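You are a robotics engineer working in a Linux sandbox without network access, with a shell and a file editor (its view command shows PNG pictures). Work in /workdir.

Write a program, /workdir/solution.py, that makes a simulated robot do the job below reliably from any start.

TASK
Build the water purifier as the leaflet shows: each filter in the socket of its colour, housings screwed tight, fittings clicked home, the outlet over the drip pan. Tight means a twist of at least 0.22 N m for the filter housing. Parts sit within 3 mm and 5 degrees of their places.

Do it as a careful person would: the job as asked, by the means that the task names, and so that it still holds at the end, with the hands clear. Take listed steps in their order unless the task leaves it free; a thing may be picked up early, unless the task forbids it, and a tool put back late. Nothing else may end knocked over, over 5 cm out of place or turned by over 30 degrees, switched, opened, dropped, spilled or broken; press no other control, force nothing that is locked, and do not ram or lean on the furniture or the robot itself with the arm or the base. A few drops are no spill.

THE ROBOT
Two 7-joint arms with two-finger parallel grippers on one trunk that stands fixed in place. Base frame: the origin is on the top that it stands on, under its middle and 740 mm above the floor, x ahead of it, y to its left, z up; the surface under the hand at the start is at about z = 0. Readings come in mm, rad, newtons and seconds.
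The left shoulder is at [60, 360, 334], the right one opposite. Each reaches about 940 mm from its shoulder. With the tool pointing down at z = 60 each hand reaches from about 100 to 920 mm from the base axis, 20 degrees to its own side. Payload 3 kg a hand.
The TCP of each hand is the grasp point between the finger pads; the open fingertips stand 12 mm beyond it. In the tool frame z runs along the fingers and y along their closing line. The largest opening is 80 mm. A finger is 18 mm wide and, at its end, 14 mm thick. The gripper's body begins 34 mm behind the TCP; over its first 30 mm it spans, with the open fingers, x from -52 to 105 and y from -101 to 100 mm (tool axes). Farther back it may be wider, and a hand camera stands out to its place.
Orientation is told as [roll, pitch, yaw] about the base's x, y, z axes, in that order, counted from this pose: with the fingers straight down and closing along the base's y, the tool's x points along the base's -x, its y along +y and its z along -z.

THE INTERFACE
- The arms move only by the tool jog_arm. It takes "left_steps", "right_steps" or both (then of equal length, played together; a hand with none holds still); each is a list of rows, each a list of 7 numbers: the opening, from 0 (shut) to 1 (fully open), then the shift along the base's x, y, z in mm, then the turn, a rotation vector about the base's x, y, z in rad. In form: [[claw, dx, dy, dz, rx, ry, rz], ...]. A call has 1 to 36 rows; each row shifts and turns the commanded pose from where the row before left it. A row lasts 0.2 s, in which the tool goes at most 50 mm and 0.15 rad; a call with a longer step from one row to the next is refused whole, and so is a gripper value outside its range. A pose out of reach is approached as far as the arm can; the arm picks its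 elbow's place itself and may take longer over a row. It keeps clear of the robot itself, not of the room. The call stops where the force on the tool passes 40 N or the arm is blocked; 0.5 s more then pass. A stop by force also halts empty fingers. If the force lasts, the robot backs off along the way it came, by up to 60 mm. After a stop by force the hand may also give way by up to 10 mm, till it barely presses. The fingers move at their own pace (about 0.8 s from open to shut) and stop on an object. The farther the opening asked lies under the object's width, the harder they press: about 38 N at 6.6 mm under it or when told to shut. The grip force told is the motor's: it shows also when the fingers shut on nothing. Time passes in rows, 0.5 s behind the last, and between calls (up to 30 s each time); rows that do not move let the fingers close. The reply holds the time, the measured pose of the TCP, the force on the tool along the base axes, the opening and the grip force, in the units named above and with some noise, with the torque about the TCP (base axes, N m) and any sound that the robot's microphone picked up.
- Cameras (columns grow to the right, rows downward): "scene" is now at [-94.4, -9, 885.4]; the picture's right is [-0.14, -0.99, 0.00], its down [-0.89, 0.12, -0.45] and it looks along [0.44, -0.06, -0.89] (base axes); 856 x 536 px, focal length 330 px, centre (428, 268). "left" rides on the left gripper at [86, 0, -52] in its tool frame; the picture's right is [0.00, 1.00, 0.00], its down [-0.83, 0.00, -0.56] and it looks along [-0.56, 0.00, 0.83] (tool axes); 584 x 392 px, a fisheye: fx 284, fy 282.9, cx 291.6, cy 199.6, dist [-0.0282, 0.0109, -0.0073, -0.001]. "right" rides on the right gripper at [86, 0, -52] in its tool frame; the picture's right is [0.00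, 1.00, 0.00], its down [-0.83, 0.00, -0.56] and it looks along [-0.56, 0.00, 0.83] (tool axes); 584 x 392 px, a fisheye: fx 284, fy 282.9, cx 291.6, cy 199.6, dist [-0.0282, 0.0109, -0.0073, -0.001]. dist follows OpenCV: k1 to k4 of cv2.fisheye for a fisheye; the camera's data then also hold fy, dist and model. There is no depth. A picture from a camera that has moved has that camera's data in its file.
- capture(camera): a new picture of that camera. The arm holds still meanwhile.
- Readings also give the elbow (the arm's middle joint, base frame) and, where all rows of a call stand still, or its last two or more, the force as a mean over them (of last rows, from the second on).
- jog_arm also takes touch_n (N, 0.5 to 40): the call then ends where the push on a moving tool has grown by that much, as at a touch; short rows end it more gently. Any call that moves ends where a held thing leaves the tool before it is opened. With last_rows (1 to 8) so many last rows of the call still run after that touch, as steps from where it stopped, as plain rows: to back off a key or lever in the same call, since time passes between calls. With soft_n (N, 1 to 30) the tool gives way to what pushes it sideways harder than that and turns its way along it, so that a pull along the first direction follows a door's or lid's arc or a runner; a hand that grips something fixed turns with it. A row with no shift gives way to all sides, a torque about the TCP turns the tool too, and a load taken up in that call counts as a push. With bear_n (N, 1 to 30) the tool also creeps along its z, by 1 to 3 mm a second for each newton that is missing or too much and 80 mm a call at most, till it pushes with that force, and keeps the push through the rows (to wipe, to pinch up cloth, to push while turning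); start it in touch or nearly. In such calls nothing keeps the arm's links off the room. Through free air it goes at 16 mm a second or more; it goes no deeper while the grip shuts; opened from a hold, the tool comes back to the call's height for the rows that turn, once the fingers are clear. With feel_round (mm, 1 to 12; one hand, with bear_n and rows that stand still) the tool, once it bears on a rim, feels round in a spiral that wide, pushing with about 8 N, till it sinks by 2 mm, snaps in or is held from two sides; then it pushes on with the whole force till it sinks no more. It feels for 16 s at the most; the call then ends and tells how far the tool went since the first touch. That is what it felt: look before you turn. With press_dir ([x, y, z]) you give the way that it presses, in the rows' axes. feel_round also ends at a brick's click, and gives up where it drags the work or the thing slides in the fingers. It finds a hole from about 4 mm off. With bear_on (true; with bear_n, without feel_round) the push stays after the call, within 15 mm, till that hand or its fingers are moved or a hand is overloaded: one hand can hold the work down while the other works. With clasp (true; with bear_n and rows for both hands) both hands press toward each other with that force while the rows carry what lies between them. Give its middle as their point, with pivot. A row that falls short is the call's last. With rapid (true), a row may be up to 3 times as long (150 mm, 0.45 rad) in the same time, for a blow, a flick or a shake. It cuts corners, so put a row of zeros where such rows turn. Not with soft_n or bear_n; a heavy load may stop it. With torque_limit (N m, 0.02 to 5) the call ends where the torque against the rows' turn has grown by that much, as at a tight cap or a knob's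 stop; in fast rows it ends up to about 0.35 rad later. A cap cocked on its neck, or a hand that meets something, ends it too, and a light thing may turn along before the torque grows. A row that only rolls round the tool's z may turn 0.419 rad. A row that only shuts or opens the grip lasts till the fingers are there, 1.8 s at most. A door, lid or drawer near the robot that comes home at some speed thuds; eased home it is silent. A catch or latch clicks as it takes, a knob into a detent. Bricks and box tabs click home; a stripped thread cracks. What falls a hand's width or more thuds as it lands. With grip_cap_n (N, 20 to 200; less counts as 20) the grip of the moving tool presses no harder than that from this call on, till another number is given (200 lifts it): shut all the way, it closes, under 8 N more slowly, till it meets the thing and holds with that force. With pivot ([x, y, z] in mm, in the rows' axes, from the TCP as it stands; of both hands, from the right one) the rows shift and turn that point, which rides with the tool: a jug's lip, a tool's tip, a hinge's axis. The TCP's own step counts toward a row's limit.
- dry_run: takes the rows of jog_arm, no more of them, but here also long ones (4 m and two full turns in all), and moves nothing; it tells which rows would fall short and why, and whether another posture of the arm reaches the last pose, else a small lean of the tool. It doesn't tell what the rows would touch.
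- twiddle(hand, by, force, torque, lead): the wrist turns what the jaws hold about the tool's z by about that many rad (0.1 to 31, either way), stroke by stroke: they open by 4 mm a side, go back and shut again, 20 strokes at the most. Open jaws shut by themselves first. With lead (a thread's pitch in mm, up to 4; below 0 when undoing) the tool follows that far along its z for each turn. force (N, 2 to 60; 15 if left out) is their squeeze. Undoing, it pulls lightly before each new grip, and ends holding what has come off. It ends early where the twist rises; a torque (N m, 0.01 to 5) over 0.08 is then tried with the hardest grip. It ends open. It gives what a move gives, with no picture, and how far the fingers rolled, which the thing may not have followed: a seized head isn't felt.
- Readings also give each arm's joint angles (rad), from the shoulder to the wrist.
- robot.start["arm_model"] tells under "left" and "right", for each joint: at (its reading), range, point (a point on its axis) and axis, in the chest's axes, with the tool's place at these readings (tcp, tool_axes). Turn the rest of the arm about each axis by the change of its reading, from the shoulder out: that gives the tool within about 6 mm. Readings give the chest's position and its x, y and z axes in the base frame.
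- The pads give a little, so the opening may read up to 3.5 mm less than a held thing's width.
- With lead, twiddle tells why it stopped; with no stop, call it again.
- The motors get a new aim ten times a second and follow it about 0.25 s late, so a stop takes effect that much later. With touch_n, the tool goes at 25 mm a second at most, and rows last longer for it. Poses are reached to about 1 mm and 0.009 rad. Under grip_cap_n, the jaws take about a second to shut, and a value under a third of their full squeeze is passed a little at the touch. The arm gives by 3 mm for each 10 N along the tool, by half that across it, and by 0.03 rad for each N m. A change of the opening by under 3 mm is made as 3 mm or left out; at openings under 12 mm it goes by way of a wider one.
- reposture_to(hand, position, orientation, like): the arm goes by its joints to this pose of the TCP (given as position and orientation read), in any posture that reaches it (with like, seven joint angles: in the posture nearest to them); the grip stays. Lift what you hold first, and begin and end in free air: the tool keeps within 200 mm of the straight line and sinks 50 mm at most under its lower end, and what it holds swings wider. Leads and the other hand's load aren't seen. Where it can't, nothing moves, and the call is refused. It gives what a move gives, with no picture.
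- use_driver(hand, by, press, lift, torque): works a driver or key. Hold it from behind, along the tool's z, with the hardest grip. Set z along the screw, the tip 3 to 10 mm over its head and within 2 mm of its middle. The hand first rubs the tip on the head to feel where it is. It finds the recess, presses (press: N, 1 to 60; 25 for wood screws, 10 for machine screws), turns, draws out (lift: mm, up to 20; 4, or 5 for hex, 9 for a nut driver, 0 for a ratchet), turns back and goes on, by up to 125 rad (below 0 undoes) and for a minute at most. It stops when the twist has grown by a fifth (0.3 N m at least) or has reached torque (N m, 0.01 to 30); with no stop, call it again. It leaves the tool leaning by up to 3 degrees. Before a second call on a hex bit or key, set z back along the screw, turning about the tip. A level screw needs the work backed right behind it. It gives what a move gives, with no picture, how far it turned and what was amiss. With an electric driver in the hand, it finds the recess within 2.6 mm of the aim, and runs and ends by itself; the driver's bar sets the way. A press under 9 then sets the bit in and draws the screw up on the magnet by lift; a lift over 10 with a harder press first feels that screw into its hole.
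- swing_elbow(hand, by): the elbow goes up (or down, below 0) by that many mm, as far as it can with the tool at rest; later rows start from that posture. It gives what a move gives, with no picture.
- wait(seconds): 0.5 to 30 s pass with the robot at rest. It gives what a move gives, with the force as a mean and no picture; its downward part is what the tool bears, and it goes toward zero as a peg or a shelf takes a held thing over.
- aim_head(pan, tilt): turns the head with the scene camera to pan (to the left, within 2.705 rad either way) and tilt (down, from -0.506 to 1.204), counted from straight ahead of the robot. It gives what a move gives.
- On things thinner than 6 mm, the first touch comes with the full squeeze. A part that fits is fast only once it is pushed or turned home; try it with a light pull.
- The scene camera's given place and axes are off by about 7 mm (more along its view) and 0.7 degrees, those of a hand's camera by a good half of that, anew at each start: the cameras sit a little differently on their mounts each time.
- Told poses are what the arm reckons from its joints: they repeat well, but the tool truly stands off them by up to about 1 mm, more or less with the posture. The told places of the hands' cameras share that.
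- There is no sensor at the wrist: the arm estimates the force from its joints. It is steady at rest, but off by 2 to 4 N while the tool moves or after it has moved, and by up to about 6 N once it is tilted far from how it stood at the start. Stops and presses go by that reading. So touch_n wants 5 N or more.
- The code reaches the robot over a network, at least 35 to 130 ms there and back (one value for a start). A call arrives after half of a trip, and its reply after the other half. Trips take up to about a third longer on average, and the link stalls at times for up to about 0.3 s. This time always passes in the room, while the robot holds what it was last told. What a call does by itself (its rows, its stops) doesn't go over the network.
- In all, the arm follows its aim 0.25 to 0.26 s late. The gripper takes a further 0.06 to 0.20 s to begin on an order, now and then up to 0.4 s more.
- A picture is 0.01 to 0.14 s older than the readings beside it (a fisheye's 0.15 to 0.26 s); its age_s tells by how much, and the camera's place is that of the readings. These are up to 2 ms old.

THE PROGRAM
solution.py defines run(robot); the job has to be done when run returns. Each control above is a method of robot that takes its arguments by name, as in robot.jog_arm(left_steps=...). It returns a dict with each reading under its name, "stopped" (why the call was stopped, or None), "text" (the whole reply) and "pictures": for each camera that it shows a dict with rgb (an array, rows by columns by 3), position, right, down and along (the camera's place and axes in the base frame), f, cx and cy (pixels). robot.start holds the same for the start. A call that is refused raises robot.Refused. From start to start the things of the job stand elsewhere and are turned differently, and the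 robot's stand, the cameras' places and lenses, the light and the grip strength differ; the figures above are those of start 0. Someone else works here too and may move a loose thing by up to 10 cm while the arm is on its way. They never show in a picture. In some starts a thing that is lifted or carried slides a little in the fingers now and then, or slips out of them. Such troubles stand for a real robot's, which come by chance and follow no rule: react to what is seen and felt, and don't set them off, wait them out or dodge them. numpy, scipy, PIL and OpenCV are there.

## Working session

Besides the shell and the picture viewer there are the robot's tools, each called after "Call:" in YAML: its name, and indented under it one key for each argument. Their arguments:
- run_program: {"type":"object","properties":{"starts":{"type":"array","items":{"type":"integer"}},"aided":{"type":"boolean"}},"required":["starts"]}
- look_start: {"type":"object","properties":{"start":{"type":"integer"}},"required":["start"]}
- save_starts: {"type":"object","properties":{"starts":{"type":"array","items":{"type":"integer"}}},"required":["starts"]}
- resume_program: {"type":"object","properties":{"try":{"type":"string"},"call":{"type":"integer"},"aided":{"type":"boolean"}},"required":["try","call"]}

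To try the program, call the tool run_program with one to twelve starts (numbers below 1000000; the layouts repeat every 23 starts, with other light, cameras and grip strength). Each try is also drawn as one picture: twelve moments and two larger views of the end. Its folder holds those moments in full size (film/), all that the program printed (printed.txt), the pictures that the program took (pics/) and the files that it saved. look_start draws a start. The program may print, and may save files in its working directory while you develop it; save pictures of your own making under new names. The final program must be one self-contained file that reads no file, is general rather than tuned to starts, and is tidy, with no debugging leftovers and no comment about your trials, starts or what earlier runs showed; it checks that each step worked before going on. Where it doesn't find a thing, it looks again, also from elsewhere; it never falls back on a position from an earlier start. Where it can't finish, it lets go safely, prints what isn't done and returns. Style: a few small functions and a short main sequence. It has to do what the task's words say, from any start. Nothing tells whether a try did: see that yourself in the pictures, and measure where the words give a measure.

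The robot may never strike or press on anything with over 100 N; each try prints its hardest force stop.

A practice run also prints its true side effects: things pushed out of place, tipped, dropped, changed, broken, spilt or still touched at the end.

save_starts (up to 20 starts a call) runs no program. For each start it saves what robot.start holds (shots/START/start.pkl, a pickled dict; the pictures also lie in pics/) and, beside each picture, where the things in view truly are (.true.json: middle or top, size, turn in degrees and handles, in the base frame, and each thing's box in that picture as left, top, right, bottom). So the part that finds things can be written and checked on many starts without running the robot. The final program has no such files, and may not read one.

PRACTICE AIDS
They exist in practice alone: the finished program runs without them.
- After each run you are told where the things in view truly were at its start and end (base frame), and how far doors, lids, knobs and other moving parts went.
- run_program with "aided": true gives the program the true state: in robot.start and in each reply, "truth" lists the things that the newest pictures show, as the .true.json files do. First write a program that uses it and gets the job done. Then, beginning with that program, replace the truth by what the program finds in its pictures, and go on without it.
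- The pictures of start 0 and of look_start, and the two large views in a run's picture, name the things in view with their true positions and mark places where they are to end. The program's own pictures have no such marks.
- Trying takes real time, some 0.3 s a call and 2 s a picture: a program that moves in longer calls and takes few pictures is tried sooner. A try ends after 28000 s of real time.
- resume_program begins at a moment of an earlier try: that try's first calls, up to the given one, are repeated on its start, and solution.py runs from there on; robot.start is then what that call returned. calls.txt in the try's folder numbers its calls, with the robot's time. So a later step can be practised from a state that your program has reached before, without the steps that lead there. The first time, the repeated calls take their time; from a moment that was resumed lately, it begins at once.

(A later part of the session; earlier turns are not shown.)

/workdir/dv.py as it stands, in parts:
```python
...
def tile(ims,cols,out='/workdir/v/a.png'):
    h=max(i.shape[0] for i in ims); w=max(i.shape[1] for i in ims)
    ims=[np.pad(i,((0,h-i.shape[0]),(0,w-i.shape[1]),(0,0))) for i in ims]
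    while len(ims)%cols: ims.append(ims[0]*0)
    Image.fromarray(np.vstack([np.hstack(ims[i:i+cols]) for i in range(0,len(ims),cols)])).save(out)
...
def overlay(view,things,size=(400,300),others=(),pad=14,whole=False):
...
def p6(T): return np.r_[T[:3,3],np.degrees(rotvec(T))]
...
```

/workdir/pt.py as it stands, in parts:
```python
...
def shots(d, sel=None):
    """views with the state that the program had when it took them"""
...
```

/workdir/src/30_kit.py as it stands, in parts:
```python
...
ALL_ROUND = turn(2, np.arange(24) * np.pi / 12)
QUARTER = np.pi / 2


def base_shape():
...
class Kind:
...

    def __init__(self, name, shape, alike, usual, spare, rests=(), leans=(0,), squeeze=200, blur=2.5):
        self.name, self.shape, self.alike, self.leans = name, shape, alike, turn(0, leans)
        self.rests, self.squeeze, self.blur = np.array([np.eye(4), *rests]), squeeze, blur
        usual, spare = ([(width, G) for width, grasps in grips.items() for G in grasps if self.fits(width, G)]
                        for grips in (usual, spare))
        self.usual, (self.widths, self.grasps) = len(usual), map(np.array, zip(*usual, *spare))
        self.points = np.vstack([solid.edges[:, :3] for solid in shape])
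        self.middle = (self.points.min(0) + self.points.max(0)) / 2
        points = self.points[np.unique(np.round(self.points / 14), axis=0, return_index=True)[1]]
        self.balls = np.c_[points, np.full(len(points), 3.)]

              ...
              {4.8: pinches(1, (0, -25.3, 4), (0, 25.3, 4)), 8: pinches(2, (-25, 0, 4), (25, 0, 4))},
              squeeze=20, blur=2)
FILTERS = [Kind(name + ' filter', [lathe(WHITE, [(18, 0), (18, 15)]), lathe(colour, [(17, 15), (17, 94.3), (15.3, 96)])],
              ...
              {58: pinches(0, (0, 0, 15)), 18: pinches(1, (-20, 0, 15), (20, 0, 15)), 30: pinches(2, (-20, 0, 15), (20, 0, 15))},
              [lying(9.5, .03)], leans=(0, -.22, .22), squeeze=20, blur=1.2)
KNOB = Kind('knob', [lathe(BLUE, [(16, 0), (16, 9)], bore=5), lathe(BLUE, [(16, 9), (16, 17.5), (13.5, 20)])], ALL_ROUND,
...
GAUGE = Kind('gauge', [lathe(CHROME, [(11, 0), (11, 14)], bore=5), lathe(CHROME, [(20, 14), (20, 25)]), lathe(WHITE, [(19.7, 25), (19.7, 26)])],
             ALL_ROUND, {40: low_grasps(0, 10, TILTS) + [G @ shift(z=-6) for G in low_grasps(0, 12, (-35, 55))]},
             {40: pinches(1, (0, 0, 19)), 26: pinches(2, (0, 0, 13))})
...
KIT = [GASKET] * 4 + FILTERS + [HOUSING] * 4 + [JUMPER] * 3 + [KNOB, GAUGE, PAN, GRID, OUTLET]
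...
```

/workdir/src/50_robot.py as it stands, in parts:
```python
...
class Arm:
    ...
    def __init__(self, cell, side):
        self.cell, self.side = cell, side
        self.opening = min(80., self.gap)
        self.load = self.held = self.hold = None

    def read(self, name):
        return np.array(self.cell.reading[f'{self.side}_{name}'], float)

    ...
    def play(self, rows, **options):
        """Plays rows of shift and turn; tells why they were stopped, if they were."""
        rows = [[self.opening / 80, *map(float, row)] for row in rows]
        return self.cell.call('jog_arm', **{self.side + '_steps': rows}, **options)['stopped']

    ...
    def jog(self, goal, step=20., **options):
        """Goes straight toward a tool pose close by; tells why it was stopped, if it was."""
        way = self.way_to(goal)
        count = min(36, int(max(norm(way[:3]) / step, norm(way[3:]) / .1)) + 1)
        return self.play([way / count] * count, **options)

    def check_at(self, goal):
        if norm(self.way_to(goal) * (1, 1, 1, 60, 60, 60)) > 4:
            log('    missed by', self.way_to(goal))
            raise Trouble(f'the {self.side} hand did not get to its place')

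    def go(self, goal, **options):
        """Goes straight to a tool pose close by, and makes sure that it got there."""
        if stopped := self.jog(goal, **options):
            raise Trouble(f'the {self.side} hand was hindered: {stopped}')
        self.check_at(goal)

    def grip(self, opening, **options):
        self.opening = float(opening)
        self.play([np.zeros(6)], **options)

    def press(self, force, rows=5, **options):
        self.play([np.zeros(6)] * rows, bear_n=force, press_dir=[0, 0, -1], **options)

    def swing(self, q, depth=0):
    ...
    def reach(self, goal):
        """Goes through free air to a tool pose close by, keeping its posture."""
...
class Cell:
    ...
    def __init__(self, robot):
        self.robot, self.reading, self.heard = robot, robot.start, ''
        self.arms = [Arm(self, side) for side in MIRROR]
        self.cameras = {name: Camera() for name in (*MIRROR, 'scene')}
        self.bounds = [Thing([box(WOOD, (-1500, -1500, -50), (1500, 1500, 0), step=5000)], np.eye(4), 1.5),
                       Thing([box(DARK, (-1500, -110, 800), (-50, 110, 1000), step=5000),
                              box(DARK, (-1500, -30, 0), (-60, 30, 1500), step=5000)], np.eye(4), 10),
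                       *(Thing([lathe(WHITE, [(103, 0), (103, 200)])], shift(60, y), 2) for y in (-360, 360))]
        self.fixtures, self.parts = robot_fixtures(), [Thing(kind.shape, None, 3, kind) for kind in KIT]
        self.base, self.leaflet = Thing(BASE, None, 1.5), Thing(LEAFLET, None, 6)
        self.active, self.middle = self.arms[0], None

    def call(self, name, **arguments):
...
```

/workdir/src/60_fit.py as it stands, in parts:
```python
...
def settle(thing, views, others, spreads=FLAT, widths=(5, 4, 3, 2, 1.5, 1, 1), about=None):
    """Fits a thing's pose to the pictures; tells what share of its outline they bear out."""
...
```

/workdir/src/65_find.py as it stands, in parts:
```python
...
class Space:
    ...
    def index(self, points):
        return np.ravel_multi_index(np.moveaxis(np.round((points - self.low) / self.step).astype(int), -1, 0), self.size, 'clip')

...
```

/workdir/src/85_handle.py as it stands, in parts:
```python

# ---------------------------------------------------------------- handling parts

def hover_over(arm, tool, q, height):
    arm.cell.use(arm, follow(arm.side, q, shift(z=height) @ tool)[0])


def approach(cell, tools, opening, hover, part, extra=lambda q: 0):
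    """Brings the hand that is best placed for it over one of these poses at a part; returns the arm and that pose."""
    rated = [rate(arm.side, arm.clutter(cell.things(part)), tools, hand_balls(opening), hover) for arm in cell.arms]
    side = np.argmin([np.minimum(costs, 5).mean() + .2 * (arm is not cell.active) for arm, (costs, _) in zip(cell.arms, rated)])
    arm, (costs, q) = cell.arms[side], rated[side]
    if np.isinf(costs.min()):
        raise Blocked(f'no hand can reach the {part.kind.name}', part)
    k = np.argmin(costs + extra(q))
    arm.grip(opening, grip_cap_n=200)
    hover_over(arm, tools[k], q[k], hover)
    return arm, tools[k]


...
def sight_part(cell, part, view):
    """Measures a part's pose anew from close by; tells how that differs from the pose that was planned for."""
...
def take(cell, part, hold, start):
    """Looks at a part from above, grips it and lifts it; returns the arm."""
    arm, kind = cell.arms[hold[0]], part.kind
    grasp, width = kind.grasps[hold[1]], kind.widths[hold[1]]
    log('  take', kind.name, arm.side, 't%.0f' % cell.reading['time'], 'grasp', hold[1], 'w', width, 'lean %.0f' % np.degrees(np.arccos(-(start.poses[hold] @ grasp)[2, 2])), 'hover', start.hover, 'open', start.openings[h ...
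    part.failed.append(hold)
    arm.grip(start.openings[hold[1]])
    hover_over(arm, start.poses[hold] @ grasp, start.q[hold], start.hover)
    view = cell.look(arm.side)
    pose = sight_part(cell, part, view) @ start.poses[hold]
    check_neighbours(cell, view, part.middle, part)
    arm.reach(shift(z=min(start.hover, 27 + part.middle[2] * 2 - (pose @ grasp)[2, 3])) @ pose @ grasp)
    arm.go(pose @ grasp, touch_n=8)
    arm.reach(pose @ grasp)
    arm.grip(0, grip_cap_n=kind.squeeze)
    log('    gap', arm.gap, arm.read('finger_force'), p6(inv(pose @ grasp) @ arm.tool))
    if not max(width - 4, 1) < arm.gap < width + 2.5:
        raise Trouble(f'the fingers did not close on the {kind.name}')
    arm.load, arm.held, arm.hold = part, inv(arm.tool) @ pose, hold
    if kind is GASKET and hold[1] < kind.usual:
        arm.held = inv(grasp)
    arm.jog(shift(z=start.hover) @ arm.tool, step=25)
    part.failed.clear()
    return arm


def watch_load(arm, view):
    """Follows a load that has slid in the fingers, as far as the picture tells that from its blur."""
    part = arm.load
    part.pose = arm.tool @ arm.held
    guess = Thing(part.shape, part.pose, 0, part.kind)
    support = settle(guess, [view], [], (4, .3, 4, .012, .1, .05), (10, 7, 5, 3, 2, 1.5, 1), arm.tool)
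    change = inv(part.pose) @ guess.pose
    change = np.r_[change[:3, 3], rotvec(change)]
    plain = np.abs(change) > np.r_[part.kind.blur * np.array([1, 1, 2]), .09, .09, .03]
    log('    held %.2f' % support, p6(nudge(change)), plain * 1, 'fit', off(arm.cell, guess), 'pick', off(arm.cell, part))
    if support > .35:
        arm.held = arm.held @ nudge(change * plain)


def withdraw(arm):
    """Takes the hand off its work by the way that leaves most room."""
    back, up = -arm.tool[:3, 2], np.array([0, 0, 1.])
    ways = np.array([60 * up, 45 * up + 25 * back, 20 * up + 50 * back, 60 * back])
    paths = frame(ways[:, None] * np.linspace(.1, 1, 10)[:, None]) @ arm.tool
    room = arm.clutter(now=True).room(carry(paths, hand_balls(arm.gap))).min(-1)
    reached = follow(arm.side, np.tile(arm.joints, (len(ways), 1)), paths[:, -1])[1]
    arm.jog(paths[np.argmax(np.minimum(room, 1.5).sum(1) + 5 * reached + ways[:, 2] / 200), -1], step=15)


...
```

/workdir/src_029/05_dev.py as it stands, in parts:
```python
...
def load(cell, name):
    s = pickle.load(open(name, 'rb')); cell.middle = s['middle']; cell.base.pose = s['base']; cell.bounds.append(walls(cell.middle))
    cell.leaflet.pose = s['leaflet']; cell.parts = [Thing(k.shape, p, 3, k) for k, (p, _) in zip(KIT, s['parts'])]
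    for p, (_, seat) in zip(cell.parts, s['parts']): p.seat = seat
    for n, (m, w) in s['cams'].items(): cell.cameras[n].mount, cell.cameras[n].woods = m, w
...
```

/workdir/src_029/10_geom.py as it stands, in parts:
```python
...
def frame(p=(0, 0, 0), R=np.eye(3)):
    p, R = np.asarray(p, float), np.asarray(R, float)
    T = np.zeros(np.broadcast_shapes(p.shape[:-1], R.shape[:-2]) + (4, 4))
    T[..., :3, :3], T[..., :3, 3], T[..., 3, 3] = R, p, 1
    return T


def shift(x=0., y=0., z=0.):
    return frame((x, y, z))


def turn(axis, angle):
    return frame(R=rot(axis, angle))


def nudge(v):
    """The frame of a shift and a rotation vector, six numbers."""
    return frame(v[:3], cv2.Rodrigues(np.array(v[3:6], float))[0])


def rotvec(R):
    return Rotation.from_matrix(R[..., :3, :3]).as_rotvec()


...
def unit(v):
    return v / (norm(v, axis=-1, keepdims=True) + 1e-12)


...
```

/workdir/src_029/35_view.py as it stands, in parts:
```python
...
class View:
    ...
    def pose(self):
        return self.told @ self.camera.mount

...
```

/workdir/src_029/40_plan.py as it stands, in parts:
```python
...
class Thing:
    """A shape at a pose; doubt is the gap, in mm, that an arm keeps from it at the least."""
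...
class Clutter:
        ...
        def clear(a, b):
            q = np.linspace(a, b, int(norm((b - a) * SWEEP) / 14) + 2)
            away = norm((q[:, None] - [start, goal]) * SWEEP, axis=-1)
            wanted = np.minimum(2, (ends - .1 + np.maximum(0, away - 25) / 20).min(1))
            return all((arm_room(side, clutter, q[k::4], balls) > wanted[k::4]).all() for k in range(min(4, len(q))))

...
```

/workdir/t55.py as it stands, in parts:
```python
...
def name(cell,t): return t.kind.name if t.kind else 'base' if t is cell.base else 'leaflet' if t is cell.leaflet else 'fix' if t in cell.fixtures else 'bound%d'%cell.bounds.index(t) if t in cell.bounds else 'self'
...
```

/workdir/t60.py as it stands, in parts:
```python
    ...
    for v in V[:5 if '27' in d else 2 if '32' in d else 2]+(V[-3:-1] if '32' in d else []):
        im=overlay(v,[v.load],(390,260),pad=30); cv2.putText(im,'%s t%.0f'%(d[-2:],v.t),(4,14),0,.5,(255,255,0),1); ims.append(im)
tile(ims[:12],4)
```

```bash
cd /workdir; cp -r src src_032; python - <<'E'
import re
def sub(f,a,b,n=1):
    s=open('src/'+f).read(); assert s.count(a)>=1,(f,a); open('src/'+f,'w').write(s.replace(a,b) if n==0 else s.replace(a,b,n))

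# --- robot
sub('50_robot.py',"""    def press(self, force, rows=5, **options):
        self.play([np.zeros(6)] * rows, bear_n=force, press_dir=[0, 0, -1], **options)
""","""    def press(self, force):
        self.play([np.zeros(6)] * 5, bear_n=force, press_dir=[0, 0, -1])

    def shove(self, force):
        \"\"\"Goes slowly down till it pushes with a force; unlike a press, this does not plunge where the work gives way.\"\"\"
        missing = max(5, force - self.read('force')[2])
        self.jog(shift(z=-4 - missing / 3) @ self.tool, step=.7, touch_n=missing)
""")
sub('50_robot.py',"""        self.active, self.middle = self.arms[0], None
""","""        self.active, self.middle, self.searched = self.arms[0], None, []
""")
# --- take / watch_load
sub('85_handle.py',"""    arm.go(pose @ grasp, touch_n=8)
    arm.reach(pose @ grasp)
    arm.grip(0, grip_cap_n=kind.squeeze)
""","""    if not arm.jog(pose @ grasp, touch_n=8):
        arm.reach(pose @ grasp)
    arm.check_at(pose @ grasp)
    arm.grip(0, grip_cap_n=kind.squeeze)
""")
sub('85_handle.py',"""    arm.jog(shift(z=start.hover) @ arm.tool, step=25)
    part.failed.clear()
""","""    if kind.squeeze < FIRM:
        arm.jog(shift(z=8) @ arm.tool)
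        arm.grip(0, grip_cap_n=FIRM)
    arm.gripped = arm.gap
    arm.jog(shift(z=start.hover + ((pose @ grasp) - arm.tool)[2, 3]) @ arm.tool, step=25)
    log('    lifted', arm.gripped, arm.gap, arm.read('finger_force'))
    part.failed.clear()
""")
sub('30_kit.py',"squeeze=200, blur=2.5","squeeze=FIRM, blur=2.5")
sub('30_kit.py',"QUARTER = np.pi / 2\n","QUARTER = np.pi / 2\nFIRM = 200\n")
sub('85_handle.py',"grip_cap_n=200","grip_cap_n=FIRM")
sub('50_robot.py',"self.load = self.held = self.hold = None","self.load = self.held = self.hold = self.gripped = None")
s=open('src/85_handle.py').read()
a=s.index('def watch_load'); b=s.index('def withdraw')
s=s[:a]+'''def watch_load(arm, view):
    """Follows a load that has slid in the fingers, where the picture or the fingers' gap tell that it has."""
    part, tool, fits = arm.load, arm.tool, []
    part.pose = tool @ arm.held
    for k, slide in enumerate([np.zeros(6), *SLIDES, *-SLIDES]):
        guess = Thing(part.shape, tool @ nudge(slide) @ arm.held, 0, part.kind)
        support = settle(guess, [view], [], (4, .3, 4, .02, .1, .05), (10, 7, 5, 3, 2, 1.5, 1), tool)
        fits.append((support - .1 * (k > 0), guess))
        if fits[0][0] > .65:
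            break
    support, guess = max(fits, key=lambda pair: pair[0])
    way, ray = guess.middle - part.middle, unit(part.middle - view.pose[:3, 3])
    change = np.array([norm(np.cross(way, ray)) / part.kind.blur, abs(way @ ray) / 4.2, norm(rotvec(guess.pose @ inv(part.pose))) / .1,
                       abs(arm.gap - arm.gripped) / 1.2])
    log('    held', np.round([s for s, _ in fits], 2).tolist(), p6(inv(part.pose) @ guess.pose), change, 'SLID' * bool(change.max() > 1), 'fit', off(arm.cell, guess), 'pick', off(arm.cell, part))
    if support > .35 and change.max() > 1:
        arm.held, arm.gripped = inv(tool) @ guess.pose, arm.gap


'''+s[b:]
s=s.replace('''# ---------------------------------------------------------------- handling parts

''','''# ---------------------------------------------------------------- handling parts

SLIDES = np.diag([6, 0, 6, .14, .2, .14])[[0, 2, 3, 4, 5]]


''')
open('src/85_handle.py','w').write(s)
E
grep -n "blur" src/30_kit.py
cat > t62.py <<'E'
from pt import *
import sys,time
class A: pass
for d in sys.argv[1:]:
    V=list(shots('runs/'+d,lambda r:r['name'] in r['loads']))
    print(d)
    for v in V:
        arm=A(); arm.load=v.load; arm.tool=v.tool; arm.held=v.held; arm.gap=arm.gripped=0; arm.cell=None; dev.TRUTH[:]=v.truth or []
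        print('%-7s g%-2d t%4.0f'%(v.load.kind.name[:7],v.hold[1],v.t),end=''); watch_load(arm,v)
E
sed -i 's/squeeze=20, blur=2)/squeeze=20, blur=1.5)/; s/blur=6)/blur=3.5)/; s/squeeze=20, blur=1.2)/squeeze=20, blur=2)/; s/blur=1.2)/blur=1.5)/' src/30_kit.py
(python t62.py 029_start27 029_start32 > tmp/a.txt &  python t62.py 029_start29 029_start43 > tmp/b.txt; wait); cat tmp/a.txt tmp/b.txt | grep 'SLID\|start\|housing' | sed -E 's/  +/ /g; s/\[ /[/g; s/ \]/]/g; s/, / /g;s/0\.([0-9])/.\1/g' | cut -c1-220
```

```text
68:    its ways to rest, the squeeze in N that it takes, and the blur in mm with which a picture shows its foot in the hand."""
70:    def __init__(self, name, shape, alike, usual, spare, rests=(), leans=(0,), squeeze=FIRM, blur=2.5):
72:        self.rests, self.squeeze, self.blur = np.array([np.eye(4), *rests]), squeeze, blur
99:              squeeze=20, blur=2)
107:               {57: pinches(1, (0, 0, 90)), 53: pinches(1, (0, 0, 14), (0, 0, 38), (0, 0, 62))}, [lying(26.6, -.025)], blur=6)
115:              [lying(9.5, .03)], leans=(0, -.22, .22), squeeze=20, blur=1.2)
117:            {32: low_grasps(0, 5, TILTS)}, {32: pinches(1, (0, 0, 10)), 20: pinches(2, (-5, 0, 10), (5, 0, 10))}, blur=2)
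124:           {71: pinches(0, (0, -14, 9), (0, 0, 9), (0, 14, 9)), 55: pinches(1, (-22, 0, 9), (0, 0, 9), (22, 0, 9))}, blur=2)
128:            {62: pinches(0, (0, -14, 15), (0, 14, 15)), 46: pinches(1, (-18, 0, 12), (0, 0, 12), (18, 0, 12))}, blur=1.2)
029_start27
housing g11 t 466 held [.49 .37 .34 .27 .33 .35 .39 .28 .39 .34 .37] [-1.06 .02 2. -.07 .24 -0.] [.25 .47 .04 0.] fit err [-1.1 -.2 .7] pick err [-.2 -.2 -1.3]
housing g11 t 607 held [.34 .1 .26 .23 .23 .29 .33 .03 .25 .17 .25] [.47 -.17 -.87 -.09 .05 -0.] [.15 .21 .02 0.] fit err [.2 1.4 -1.5] pick err [-.3 1.6 -.7]
housing g7 t 746 held [.49 .35 .29 .39 .18 .13 .34 .26 .32 .29 .2] [3.69 -1.35 .87 -.82 -1.38 0.] [.21 .62 .28 0.] fit err [-2.7 1.9 .9] pick err [-.2 1.3 0.]
housing g4 t 883 held [.44 .28 .31 .21 .14 .21 .29 .34 .11 .22 .25] [-5.13 -2.92 -.51 -1.8 2.66 0.] [.52 .61 .56 0.] fit err [2. .3 .3] pick err [-.7 -1.1 .9]
029_start32
gasket g15 t 244 held [.83] [-2.97 -1. 1.81 -3.21 3.11 -0.] [1.87 .45 .78 0.] SLID fit err [-.1 -.3 .7] pick err [2.4 -1.7 -1.1]
gasket g14 t 308 held [.88] [-1.67 -.54 .24 -2.19 -.74 -0.] [1.11 .14 .4 0.] SLID fit err [.7 -.3 -.6] pick err [2.4 -.3 -.8]
sedimen g2 t 366 held [.71] [-1.68 -.68 5.01 -.21 .42 0.] [.59 1.19 .08 0.] SLID fit err [-1. .3 4.9] pick err [.4 .5 -.1]
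housing g11 t 518 held [.49 .4 .4 .4 .4 .39 .4 .4 .39 .4 .37] [-.26 .13 -.61 .1 -.54 0.] [.21 .15 .1 0.] fit err [-1.4 1.5 -1.1] pick err [-.7 1.3 -.5]
housing g4 t 647 held [.5 .4 .41 .4 .43 .16 .31 .42 .07 .34 .4] [.22 -1.85 -2.2 -1.13 -1.12 0.] [.71 .07 .28 0.] fit err [.6 .9 -.5] pick err [-.5 .5 1.7]
housing g11 t 779 held [.51 .19 .37 .41 .33 .36 .36 .35 .41 .29 .37] [-.85 .1 1.49 .1 .05 0.] [.23 .35 .02 0.] fit err [-.9 0. 1.3] pick err [-.1 -0. -.2]
housing g17 t 908 held [.65] [2.92 .35 1. .18 -1.69 0.] [.21 .37 .3 0.] fit err [.3 -1.3 .8] pick err [1.2 -.1 -.2]
jumper g6 t1432 held [.49 .39 .22 .31 .41 .4 .39 .39 .3 .5 .35] [-.13 11.28 5.4 13.23 .07 .06] [1.05 2.16 2.31 0.] SLID fit pick 
jumper g11 t1626 held [.77] [.21 -1.85 5.86 -2.98 -1.73 -2.87] [.74 1.37 .78 0.] SLID fit pick 
gauge g9 t1852 held [.75] [3.23 -.09 -6.88 -.13 -.65 -0.] [1.13 1.66 .12 0.] SLID fit err [-2. -.7 -6.9] pick err [1. 0. -0.]
outlet g28 t2027 held [.37 .26 .33 .21 .14 .31 .31 .27 .17 .25 .29] [3.39 2. 1.36 .86 -.19 1.24] [1.53 .14 .27 0.] SLID fit pick 
029_start29
gasket g12 t 268 held [.87] [-1.76 -.72 -.39 -2.83 2.01 -0.] [1.15 .08 .61 0.] SLID fit err [.3 -0. 0.] pick err [1.9 .5 .4]
sedimen g4 t 318 held [.63 .42 .29 .5 .36 .48 .46 .46 .42 .16 .43] [-6.36 -2.17 -.23 -1.58 2.99 -0.] [1.55 .21 .59 0.] SLID fit err [-2.8 1.1 .1] pick err [1. -.2 .4]
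housing g5 t 515 held [.56 .45 .41 .43 .19 .05 .22 .38 .09 .25 .25] [-2.87 -2.35 -1.54 -1.51 .52 0.] [.58 .55 .28 0.] fit err [1.4 -.2 -.6] pick err [-1.2 -.6 .9]
housing g4 t 715 held [.47 .41 .37 .35 .4 .19 .28 .5 .19 .31 .41] [-7.21 -.59 3.77 -.22 .66 0.] [.61 1.75 .12 0.] SLID fit err [5.2 -.1 4.2] pick err [-1.4 -.5 .5]
housing g4 t 845 held [.5 .4 .35 .41 .32 .35 .45 .42 .13 .33 .42] [-.29 -.67 .97 -.33 -3.8 0.] [.14 .89 .66 0.] fit err [2.6 .8 1.6] pick err [-.8 -.5 .7]
housing g22 t1060 held [.57 .5 .44 .49 .46 .15 .47 .48 .47 .47 .47] [-.91 .3 .37 2.1 .96 -0.] [.45 .01 .4 0.] fit err [.5 2.2 -.9] pick err [1.8 3. -.8]
housing g11 t1097 held [.39 .29 .29 .23 .29 .28 .35 .29 .32 .22 .3] [-.27 .37 -2.42 .19 -.44 0.] [.23 .57 .08 0.] fit err [-.8 -1.8 -2.] pick err [-.1 -2. .4]
jumper g11 t1294 held [.63 .44 .55 .41 .4 .42 .55 .47 .26 .49 .5] [-.16 -3.13 -2.45 1.15 .9 1.14] [1.6 .65 .32 0.] SLID fit pick 
jumper g21 t1373 held [.62 .35 .32 .18 .45 .44 .5 .5 .29 .27 .35] [-1.55 2.35 -.01 -1.02 -.15 6.14] [1.44 .25 1.09 0.] SLID fit pick 
029_start43
gasket g15 t 303 held [.84] [-3.9 -.15 -.46 -.84 -.16 -0.] [2.63 .01 .15 0.] SLID fit err [-.2 .5 -.3] pick err [1.8 -2.8 .1]
housing g12 t 541 held [.62 .56 .48 .56 .58 .44 .53 .59 .48 .51 .52] [-2.5 5.3 -2.95 3.13 1.07 0.] [.76 .79 .58 0.] fit err [-.4 3.2 -2.3] pick err [-.3 .2 .8]
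housing g12 t 672 held [.39 .41 .48 .26 .22 .44 .42 .29 .29 .28 .37] [-2.74 -1.23 -2.09 -.93 .02 -0.] [.65 .62 .16 0.] fit err [-2.2 2.4 -2.7] pick err [-.5 .3 -.6]
housing g17 t 806 held [.52 .31 .4 .41 .33 .43 .42 .37 .41 .57 .21] [2.65 -.27 1.64 -.22 -2.15 .01] [.07 .42 .38 0.] fit err [-.2 .5 1.3] pick err [.5 .5 -.3]
housing g3 t 937 held [.21 .09 .14 .05 .1 .24 .08 .06 .22 .12 .08] [7.82 13.17 2.92 8.7 -5.06 -7.11] [1.88 .47 2.15 0.] SLID fit err [-2.8 2.6 11.2] pick err [.1 8.4 9.]
housing g3 t1005 held [.15 .11 .08 .01 .05 .03 .04 .05 .23 .07 .03] [-2.29 15.04 1.57 9.61 1.46 4.1] [1.92 .2 1.84 0.] SLID fit err [1.5 -5.2 8.6] pick err [8.1 -4.5 7.7]
housing g2 t1073 held [.62 .52 .52 .24 .2 .52 .52 .48 .36 .34 .46] [-2.03 -.69 .48 -.33 .78 0.] [.3 .25 .15 0.] fit err [-.9 -.6 1.2] pick err [.3 .1 .8]
jumper g11 t1226 held [.41 .34 .31 .43 .39 .24 .38 .3 .14 .26 .38] [2.04 -3.94 -4.38 -4.4 -4.7 5.16] [1.25 1.13 1.44 0.] SLID fit pick 
jumper g6 t1400 held [.5 .4 .39 .35 .36 .38 .39 .39 .35 .47 .41] [.38 5.99 2.09 2.77 -.73 .02] [.17 1.35 .5 0.] SLID fit pick 
jumper g6 t1419 held [.87] [-.85 -5.46 -1.15 1.07 -.55 1.35] [.51 1.39 .32 0.] SLID fit pick 
jumper g6 t1552 held [.51 .43 .39 .35 .43 .38 .4 .42 .35 .43 .41] [.29 5.59 1.46 3.96 -.48 .11] [.05 1.14 .7 0.] SLID fit pick 
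jumper g6 t1572 held [.87] [-.55 -.15 -.42 1.23 -.52 1.16] [.31 .69 1.8 0.] SLID fit pick 
jumper g6 t1853 held [.43 .35 .45 .42 .36 .39 .47 .36 .41 .47 .34] [.05 7.46 3.02 1.71 .46 -.84] [.59 1.26 1.88 0.] SLID fit pick 
jumper g6 t1875 held [.87] [-.73 -2.39 -2.9 9.97 -.03 1.71] [.71 1.37 1.76 0.] SLID fit pick 
jumper g6 t2007 held [.44 .28 .16 .39 .29 .29 .32 .28 .33 .45 .32] [.29 11.1 4.88 11.79 -.31 -.41] [.88 2.16 2.06 0.] SLID fit pick 
jumper g6 t2161 held [.48 .31 .44 .46 .34 .3 .46 .29 .39 .47 .4] [-.01 6.82 3.13 7.89 -.13 -.12] [.7 1.3 1.38 0.] SLID fit pick 
jumper g6 t2181 held [.88] [-.99 -7.38 -2.74 -6.14 -.57 2.03] [.86 1.5 1.13 0.] SLID fit pick 
jumper g6 t2305 held [.64 .51 .52 .49 .41 .54 .53 .54 .48 .56 .4] [.31 6.54 .19 9.98 -.35 -.37] [.65 .89 1.74 0.] SLID fit pick 
jumper g6 t2323 held [.86] [-.18 -6.35 -2.47 .79 -.78 .97] [.19 1.67 .26 0.] SLID fit pick 
jumper g6 t2454 held [.47 .38 .37 .49 .37 .37 .42 .38 .37 .5 .37] [.29 8.28 3.14 9.97 .33 -1.3] [.5 1.5 1.75 0.] SLID fit pick 
```

```bash
cd /workdir; cat > t63.py <<'E'
from pt import *
import sys,time
ims=[]
for d,ts in (('029_start43',(1226,1400,1853,2305,937)),('029_start32',(1432,1852,1790)),('029_start29',(715,318,1294)),('029_start27',(1142,))):
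    for v in shots('runs/'+d,lambda r:r['name'] in r['loads'] and min(abs(r['reading']['time']-t) for t in ts)<1):
        part=v.load; row=[]
        ray=unit(part.middle-v.pose[:3,3]); F=frame(part.middle,np.c_[np.cross(v.tool[:3,1],ray),v.tool[:3,1],ray])
        out='%s t%.0f '%(d[-2:],v.t)
        for sp,w,about in (((3,1,.02,.0005,.0005,.0005),(5,4,3,2,1.5,1),F),((4,.3,4,.02,.1,.05),(10,7,5,3,2,1.5,1),v.tool)):
            g=Thing(part.shape,part.pose,0,part.kind); s=settle(g,[v],[],sp,w,about); S=g.sights[0]
            out+=' | s%.2f sup%.2f agr%.2f %s'%(s,S.support,S.agreement,p6(inv(F)@g.pose@inv(part.pose)@F).round(1))
            im=overlay(v,[g],(300,220),pad=25); cv2.putText(im,'%s t%.0f'%(d[-2:],v.t),(4,14),0,.5,(255,255,0),1); ims.append(im)
        print(out)
tile(ims,6)
E
python t63.py
```

```text
43 t937  | s0.22 sup0.19 agr0.33 [ 0.  -1.1  0.  -0.   0.   0. ] | s0.21 sup0.19 agr0.31 [ 0.2 -0.9  1.6  0.4  1.4 -1. ]
43 t1226  | s0.36 sup0.38 agr0.39 [ 2.1  0.  -0.   0.  -0.  -0. ] | s0.41 sup0.42 agr0.48 [ 1.6  0.2  0.9 -1.7 -2.1 -1.6]
43 t1400  | s0.51 sup0.48 agr0.66 [-0.1  1.3  0.  -0.   0.   0. ] | s0.50 sup0.48 agr0.62 [-0.3  0.   5.7 -0.2 -2.8 -0.6]
43 t1853  | s0.45 sup0.38 agr0.71 [-0.8  0.7 -0.  -0.  -0.   0. ] | s0.43 sup0.38 agr0.64 [-1.   0.4  0.9 -0.6 -3.1  0.5]
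43 t2305  | s0.49 sup0.46 agr0.65 [ 1.3  0.3 -0.  -0.  -0.  -0. ] | s0.64 sup0.66 agr0.66 [  1.3  -0.1   3.7   0.2 -10.   -0.3]
32 t1432  | s0.53 sup0.50 agr0.70 [-1.6 -0.5  0.  -0.   0.   0. ] | s0.49 sup0.46 agr0.69 [-1.6 -0.3  0.1  0.1  0.6  0.1]
32 t1790  | s0.48 sup0.49 agr0.53 [-1.   0.3  0.  -0.  -0.  -0. ] | s0.64 sup0.63 agr0.74 [-0.7 -0.1  3.8  0.8 -3.1  0.1]
32 t1852  | s0.46 sup0.44 agr0.68 [-1.6 -0.7  0.  -0.   0.   0. ] | s0.75 sup0.75 agr0.99 [-2.8  0.   7.   0.1 -0.6 -0. ]
29 t318  | s0.64 sup0.68 agr0.70 [ 0.8  0.5 -0.   0.  -0.  -0. ] | s0.63 sup0.70 agr0.57 [ 3.8 -0.9 -0.9  1.5  3.  -0.5]
29 t715  | s0.37 sup0.33 agr0.54 [ 2.1  1.3 -0.  -0.   0.   0. ] | s0.47 sup0.43 agr0.66 [ 2.2 -0.4 -2.   0.1 -1.3 -0.6]
29 t1294  | s0.53 sup0.54 agr0.65 [ 3.1 -0.2  0.   0.   0.  -0. ] | s0.63 sup0.65 agr0.71 [ 3.2 -0.1  2.7 -0.8 -1.2 -1.2]
27 t1142  | s0.52 sup0.51 agr0.63 [-0.6  0.8 -0.  -0.   0.   0. ] | s0.52 sup0.50 agr0.66 [-0.3  0.1 -2.5 -0.4  3.8  0.7]
```

View /workdir/v/a.png

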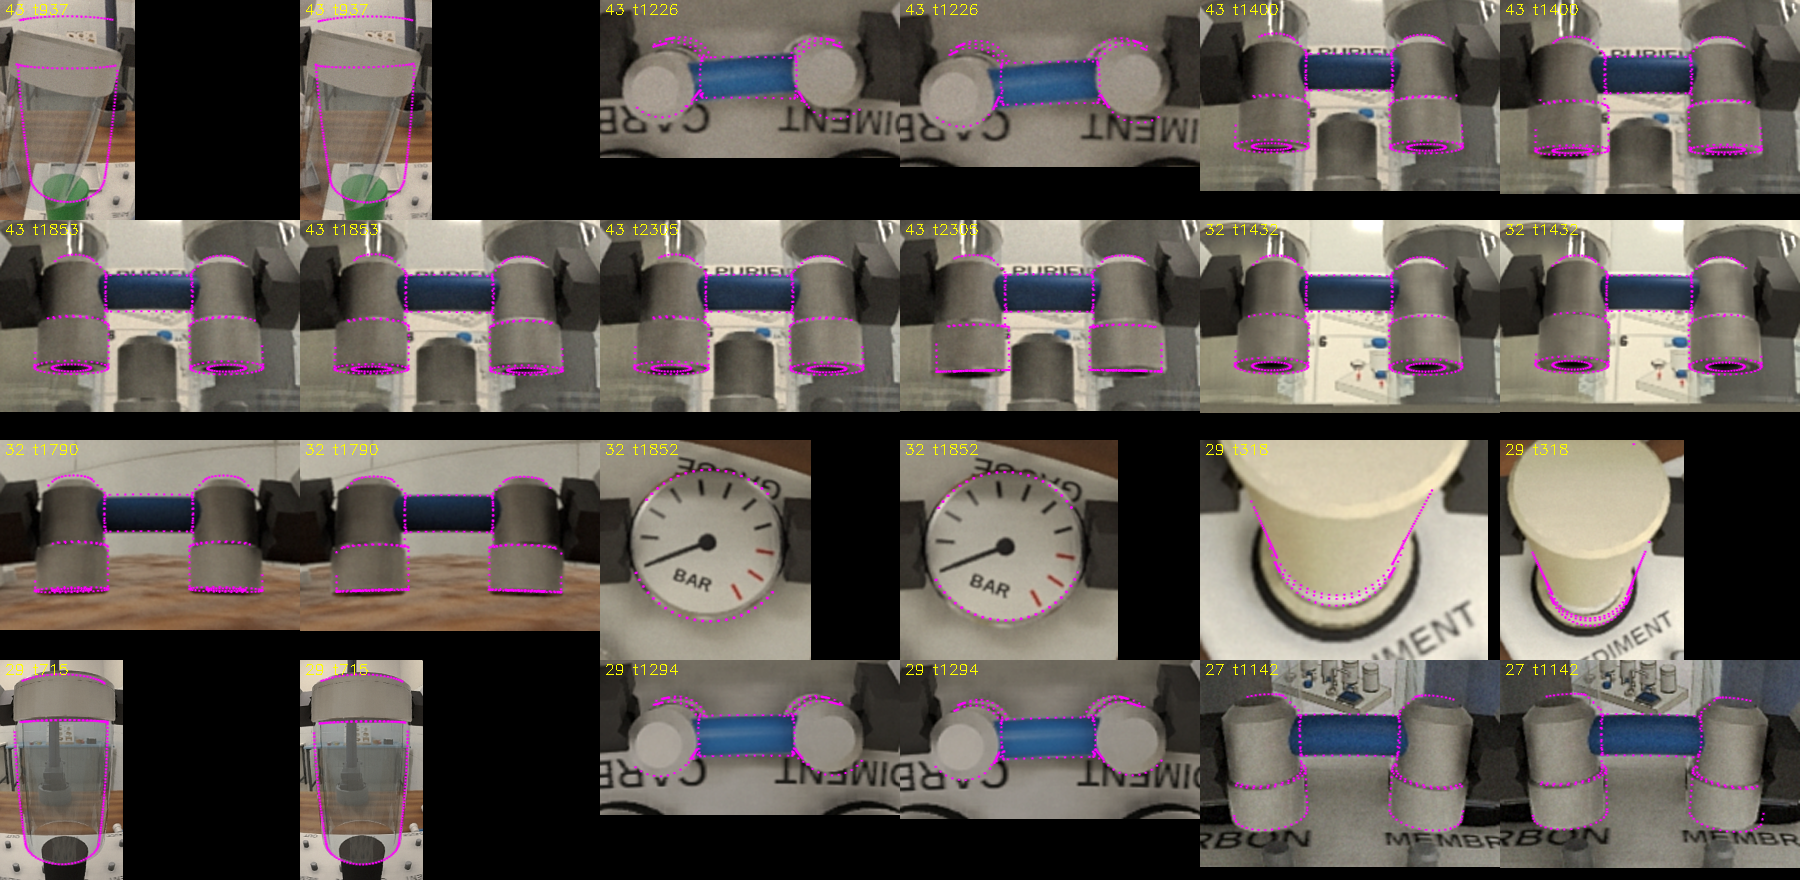

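```bash
cd /workdir; python - <<'E'
s=open('src/85_handle.py').read()
a=s.index('def watch_load'); b=s.index('def withdraw')
s=s[:a]+'''def watch_load(arm, view):
    """Follows a load that has slid in the fingers; along the line of sight only where the picture is very plain."""
    part, grip = arm.load, arm.tool @ turn(1, np.arctan2(*-EYE[[0, 2], 3]))
    part.pose = arm.tool @ arm.held

    def fitted(spreads, aside=0, skew=0):
        guess = Thing(part.shape, grip @ nudge([aside, 0, 0, 0, 0, skew]) @ inv(grip) @ part.pose, 0, part.kind)
        return settle(guess, [view], [], spreads, (10, 7, 5, 3, 2, 1.5, 1), grip) - .1 * bool(aside or skew), guess

    support, guess = fitted((4, .3, 4, .02, .1, .05))
    first = support
    if support < .75:
        spreads = (4, .3, .03, .003, .1 if norm(arm.held[:3, 3]) > 35 else .001, .1)
        support, guess = max((fitted(spreads, *start) for start in itertools.product((0, -7, 7), (0, -.2, .2))), key=lambda pair: pair[0])
    change = inv(grip) @ guess.pose @ inv(part.pose) @ grip
    foot = (inv(grip) @ (guess.pose - part.pose))[:3, 3]
    slid = norm(foot * (1, 1, .4)) > part.kind.blur or norm(rotvec(change)) > .08
    log('    held %.2f %.2f' % (first, support), foot, p6(change)[3:], 'SLID' * bool(slid), 'fit', off(arm.cell, guess), 'pick', off(arm.cell, part))
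    if support > .35 and slid:
        arm.held = inv(arm.tool) @ guess.pose


'''+s[b:]
s=s.replace('''SLIDES = np.diag([6, 0, 6, .14, .2, .14])[[0, 2, 3, 4, 5]]


''','').replace("    arm.gripped = arm.gap\n","").replace("arm.gripped, ","")
open('src/85_handle.py','w').write(s)
s=open('src/50_robot.py').read().replace(" = self.gripped",""); open('src/50_robot.py','w').write(s)
E
sed -i 's/blur=3.5)/blur=6)/' src/30_kit.py
(python t62.py 029_start27 029_start32 > tmp/a.txt &  python t62.py 029_start29 029_start43 > tmp/b.txt; wait); cat tmp/a.txt tmp/b.txt | grep 'SLID\|start\|housing' | sed -E 's/  +/ /g; s/\[ /[/g; s/ \]/]/g; s/, / /g;s/([0-9]\.[0-9])[0-9] /\1 /g;s/\b0\.([0-9])/.\1/g' | cut -c1-160
cat > t64.py <<'E'
from pt import *
ims=[]
for d in ('029_start27','029_start32','025_start5','025_start39'):
    try: V=list(shots('runs/'+d,lambda r:r['name'] in r['loads'] and KIT[r['loads'][r['name']][0]] is GAUGE))
    except Exception as e: print(e); continue
    for v in V[:1]:
        k=v.k; u=list(shots('runs/'+d,[k-1]))[0]; g=[p for p in u.parts if p.kind is GAUGE][0]; sight_part(type('C',(),{'things':lambda s,*a:[]})(),g,u)
        ims+=[overlay(u,[g],(450,450),pad=12),overlay(v,[v.load],(450,450),pad=20)]
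tile(ims,4)
E
python t64.py
```

```text
029_start27
housing g11 t 466 held .4 .4 [1.9 .1 .01] [.0 .1 0.] fit err [-2. -.1 -1.3] pick err [-.2 -.2 -1.3]
housing g11 t 607 held .3 .3 [2.6 -.3 -.02] [.0 .5 11.46] SLID fit err [-2.5 2. -.6] pick err [-.3 1.6 -.7]
housing g7 t 746 held .4 .4 [3.0 -1.3 2.97] [-.5 -2.5 -.57] fit err [-2.2 1.9 -.1] pick err [-.2 1.3 0.]
housing g4 t 883 held .4 .3 [-.4 -2.9 -2.27] [-.2 1.4 -1.84] fit err [.3 .2 .9] pick err [-.7 -1.1 .9]
029_start32
gasket g15 t 244 held .8 .8 [2.6 -.7 -2.87] [1.9 3.7 -.23] SLID fit err [0. -.2 1.4] pick err [2.4 -1.7 -1.1]
gasket g14 t 308 held .8 .8 [1.4 -.4 -.98] [1.5 -.6 -.48] SLID fit err [.7 -.2 -.3] pick err [2.4 -.3 -.8]
housing g11 t 518 held .4 .4 [-7.4 -.0 -.43] [.0 -5.4 0.] SLID fit err [1.9 .5 -.4] pick err [-.7 1.3 -.5]
housing g4 t 647 held .5 .4 [2.5 -1.8 -.54] [-.1 .3 -1.08] fit err [-.2 1.4 -.9] pick err [-.5 .5 1.7]
housing g11 t 779 held .5 .3 [-.2 -.0 -.01] [-0. -.2 -0.] fit err [-.1 -.1 -.2] pick err [-.1 -0. -.2]
housing g17 t 908 held .6 .4 [1.9 -.1 .55] [.0 1.2 .02] fit err [1.8 .5 .3] pick err [1.2 -.1 -.2]
jumper g11 t1626 held .8 .8 [1.9 .1 -5.61] [.5 2.9 3.03] SLID fit pick 
gauge g9 t1852 held .7 .4 [-3.7 -.0 0.] [.0 0. -0.] SLID fit err [-2.6 -.9 .2] pick err [1. 0. -0.]
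outlet g28 t2027 held .3 .4 [-4.2 2.2 .46] [0. -.3 1.6] SLID fit pick 
029_start29
gasket g12 t 268 held .8 .8 [1.7 -.7 -.37] [2.4 1.9 -1.37] SLID fit err [.3 -.1 -.1] pick err [1.9 .5 .4]
sedimen g4 t 318 held .5 .5 [6.1 -2.3 -1.3] [1.5 2.5 -.52] SLID fit err [-3.1 1.1 -.4] pick err [1. -.2 .4]
housing g5 t 515 held .5 .4 [-.2 -1.9 -4.23] [-.4 2.8 -1.2] fit err [.5 -.1 -.3] pick err [-1.2 -.6 .9]
housing g4 t 715 held .4 .4 [.9 -.7 -3.17] [-.0 2.0 -.45] fit err [-.2 -.1 -1.] pick err [-1.4 -.5 .5]
housing g4 t 845 held .5 .4 [-.0 -.5 -1.21] [-.0 .7 -.37] fit err [-.4 -.1 .6] pick err [-.8 -.5 .7]
housing g22 t1060 held .5 .5 [.2 .4 -0.] [-1.2 .0 -1.87] fit err [.6 2.1 -.9] pick err [1.8 3. -.8]
housing g11 t1097 held .3 .4 [-.5 .0 -.01] [-0. -.3 -0.] fit err [.2 -2. .4] pick err [-.1 -2. .4]
jumper g7 t1262 held .8 .8 [-1.1 .6 -1.01] [-.0 4.7 .38] SLID fit pick 
jumper g11 t1294 held .6 .5 [3.4 -.0 0.] [-0. -0. -1.75] SLID fit pick 
jumper g1 t1748 held .2 .2 [11.9 .3 0.] [-0. -0. .09] SLID fit pick 
029_start43
gasket g15 t 303 held .8 .8 [3.9 -.1 -.16] [.4 -.0 -.05] SLID fit err [-.2 .5 -.2] pick err [1.8 -2.8 .1]
housing g12 t 541 held .6 .6 [-7.6 3.2 -2.66] [-1.8 -5.2 -.54] SLID fit err [3.5 -.2 1.] pick err [-.3 .2 .8]
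housing g12 t 672 held .3 .4 [-1.7 -5.8 -1.4] [.3 -3.2 11.47] SLID fit err [-2.9 -.5 .1] pick err [-.5 .3 -.6]
housing g17 t 806 held .5 .5 [2.3 .0 .32] [.0 .6 .06] fit err [2.1 .3 .6] pick err [.5 .5 -.3]
housing g3 t 937 held .2 .3 [8.3 18.9 .01] [-.0 -.0 12.12] SLID fit err [.3 .1 -.3] pick err [.1 8.4 9.]
housing g3 t1005 held .1 .4 [7.6 19.3 7.94] [.4 -4.6 12.56] SLID fit err [-.4 -.8 -1.3] pick err [8.1 -4.5 7.7]
housing g2 t1073 held .6 .5 [1.7 -.7 -.87] [.2 .8 -.22] fit err [-.7 -.6 .3] pick err [.3 .1 .8]
jumper g6 t1419 held .8 .8 [-1.1 .8 -5.39] [-1.0 -1.0 -.06] SLID fit pick 
jumper g6 t1572 held .8 .8 [.3 .5 -.14] [-.8 -10.1 -.15] SLID fit pick 
jumper g6 t1875 held .8 .8 [1.7 .7 -3.31] [-1.2 -9.9 .55] SLID fit pick 
jumper g6 t2181 held .8 .8 [.3 1.1 -7.38] [-1.7 4.2 .53] SLID fit pick 
jumper g6 t2323 held .8 .8 [-.3 .2 -6.8] [-.9 -.7 -.37] SLID fit pick 
  sight gauge [0.84] [-0.69 -1.59 -0.03] 
  sight gauge [0.69] [ 0.1   1.61 -0.02] 
  sight gauge [0.83] [-0.07 -0.23 -0.02] 
  sight gauge [0.8] [-0.82  0.91 -0.02] 
```

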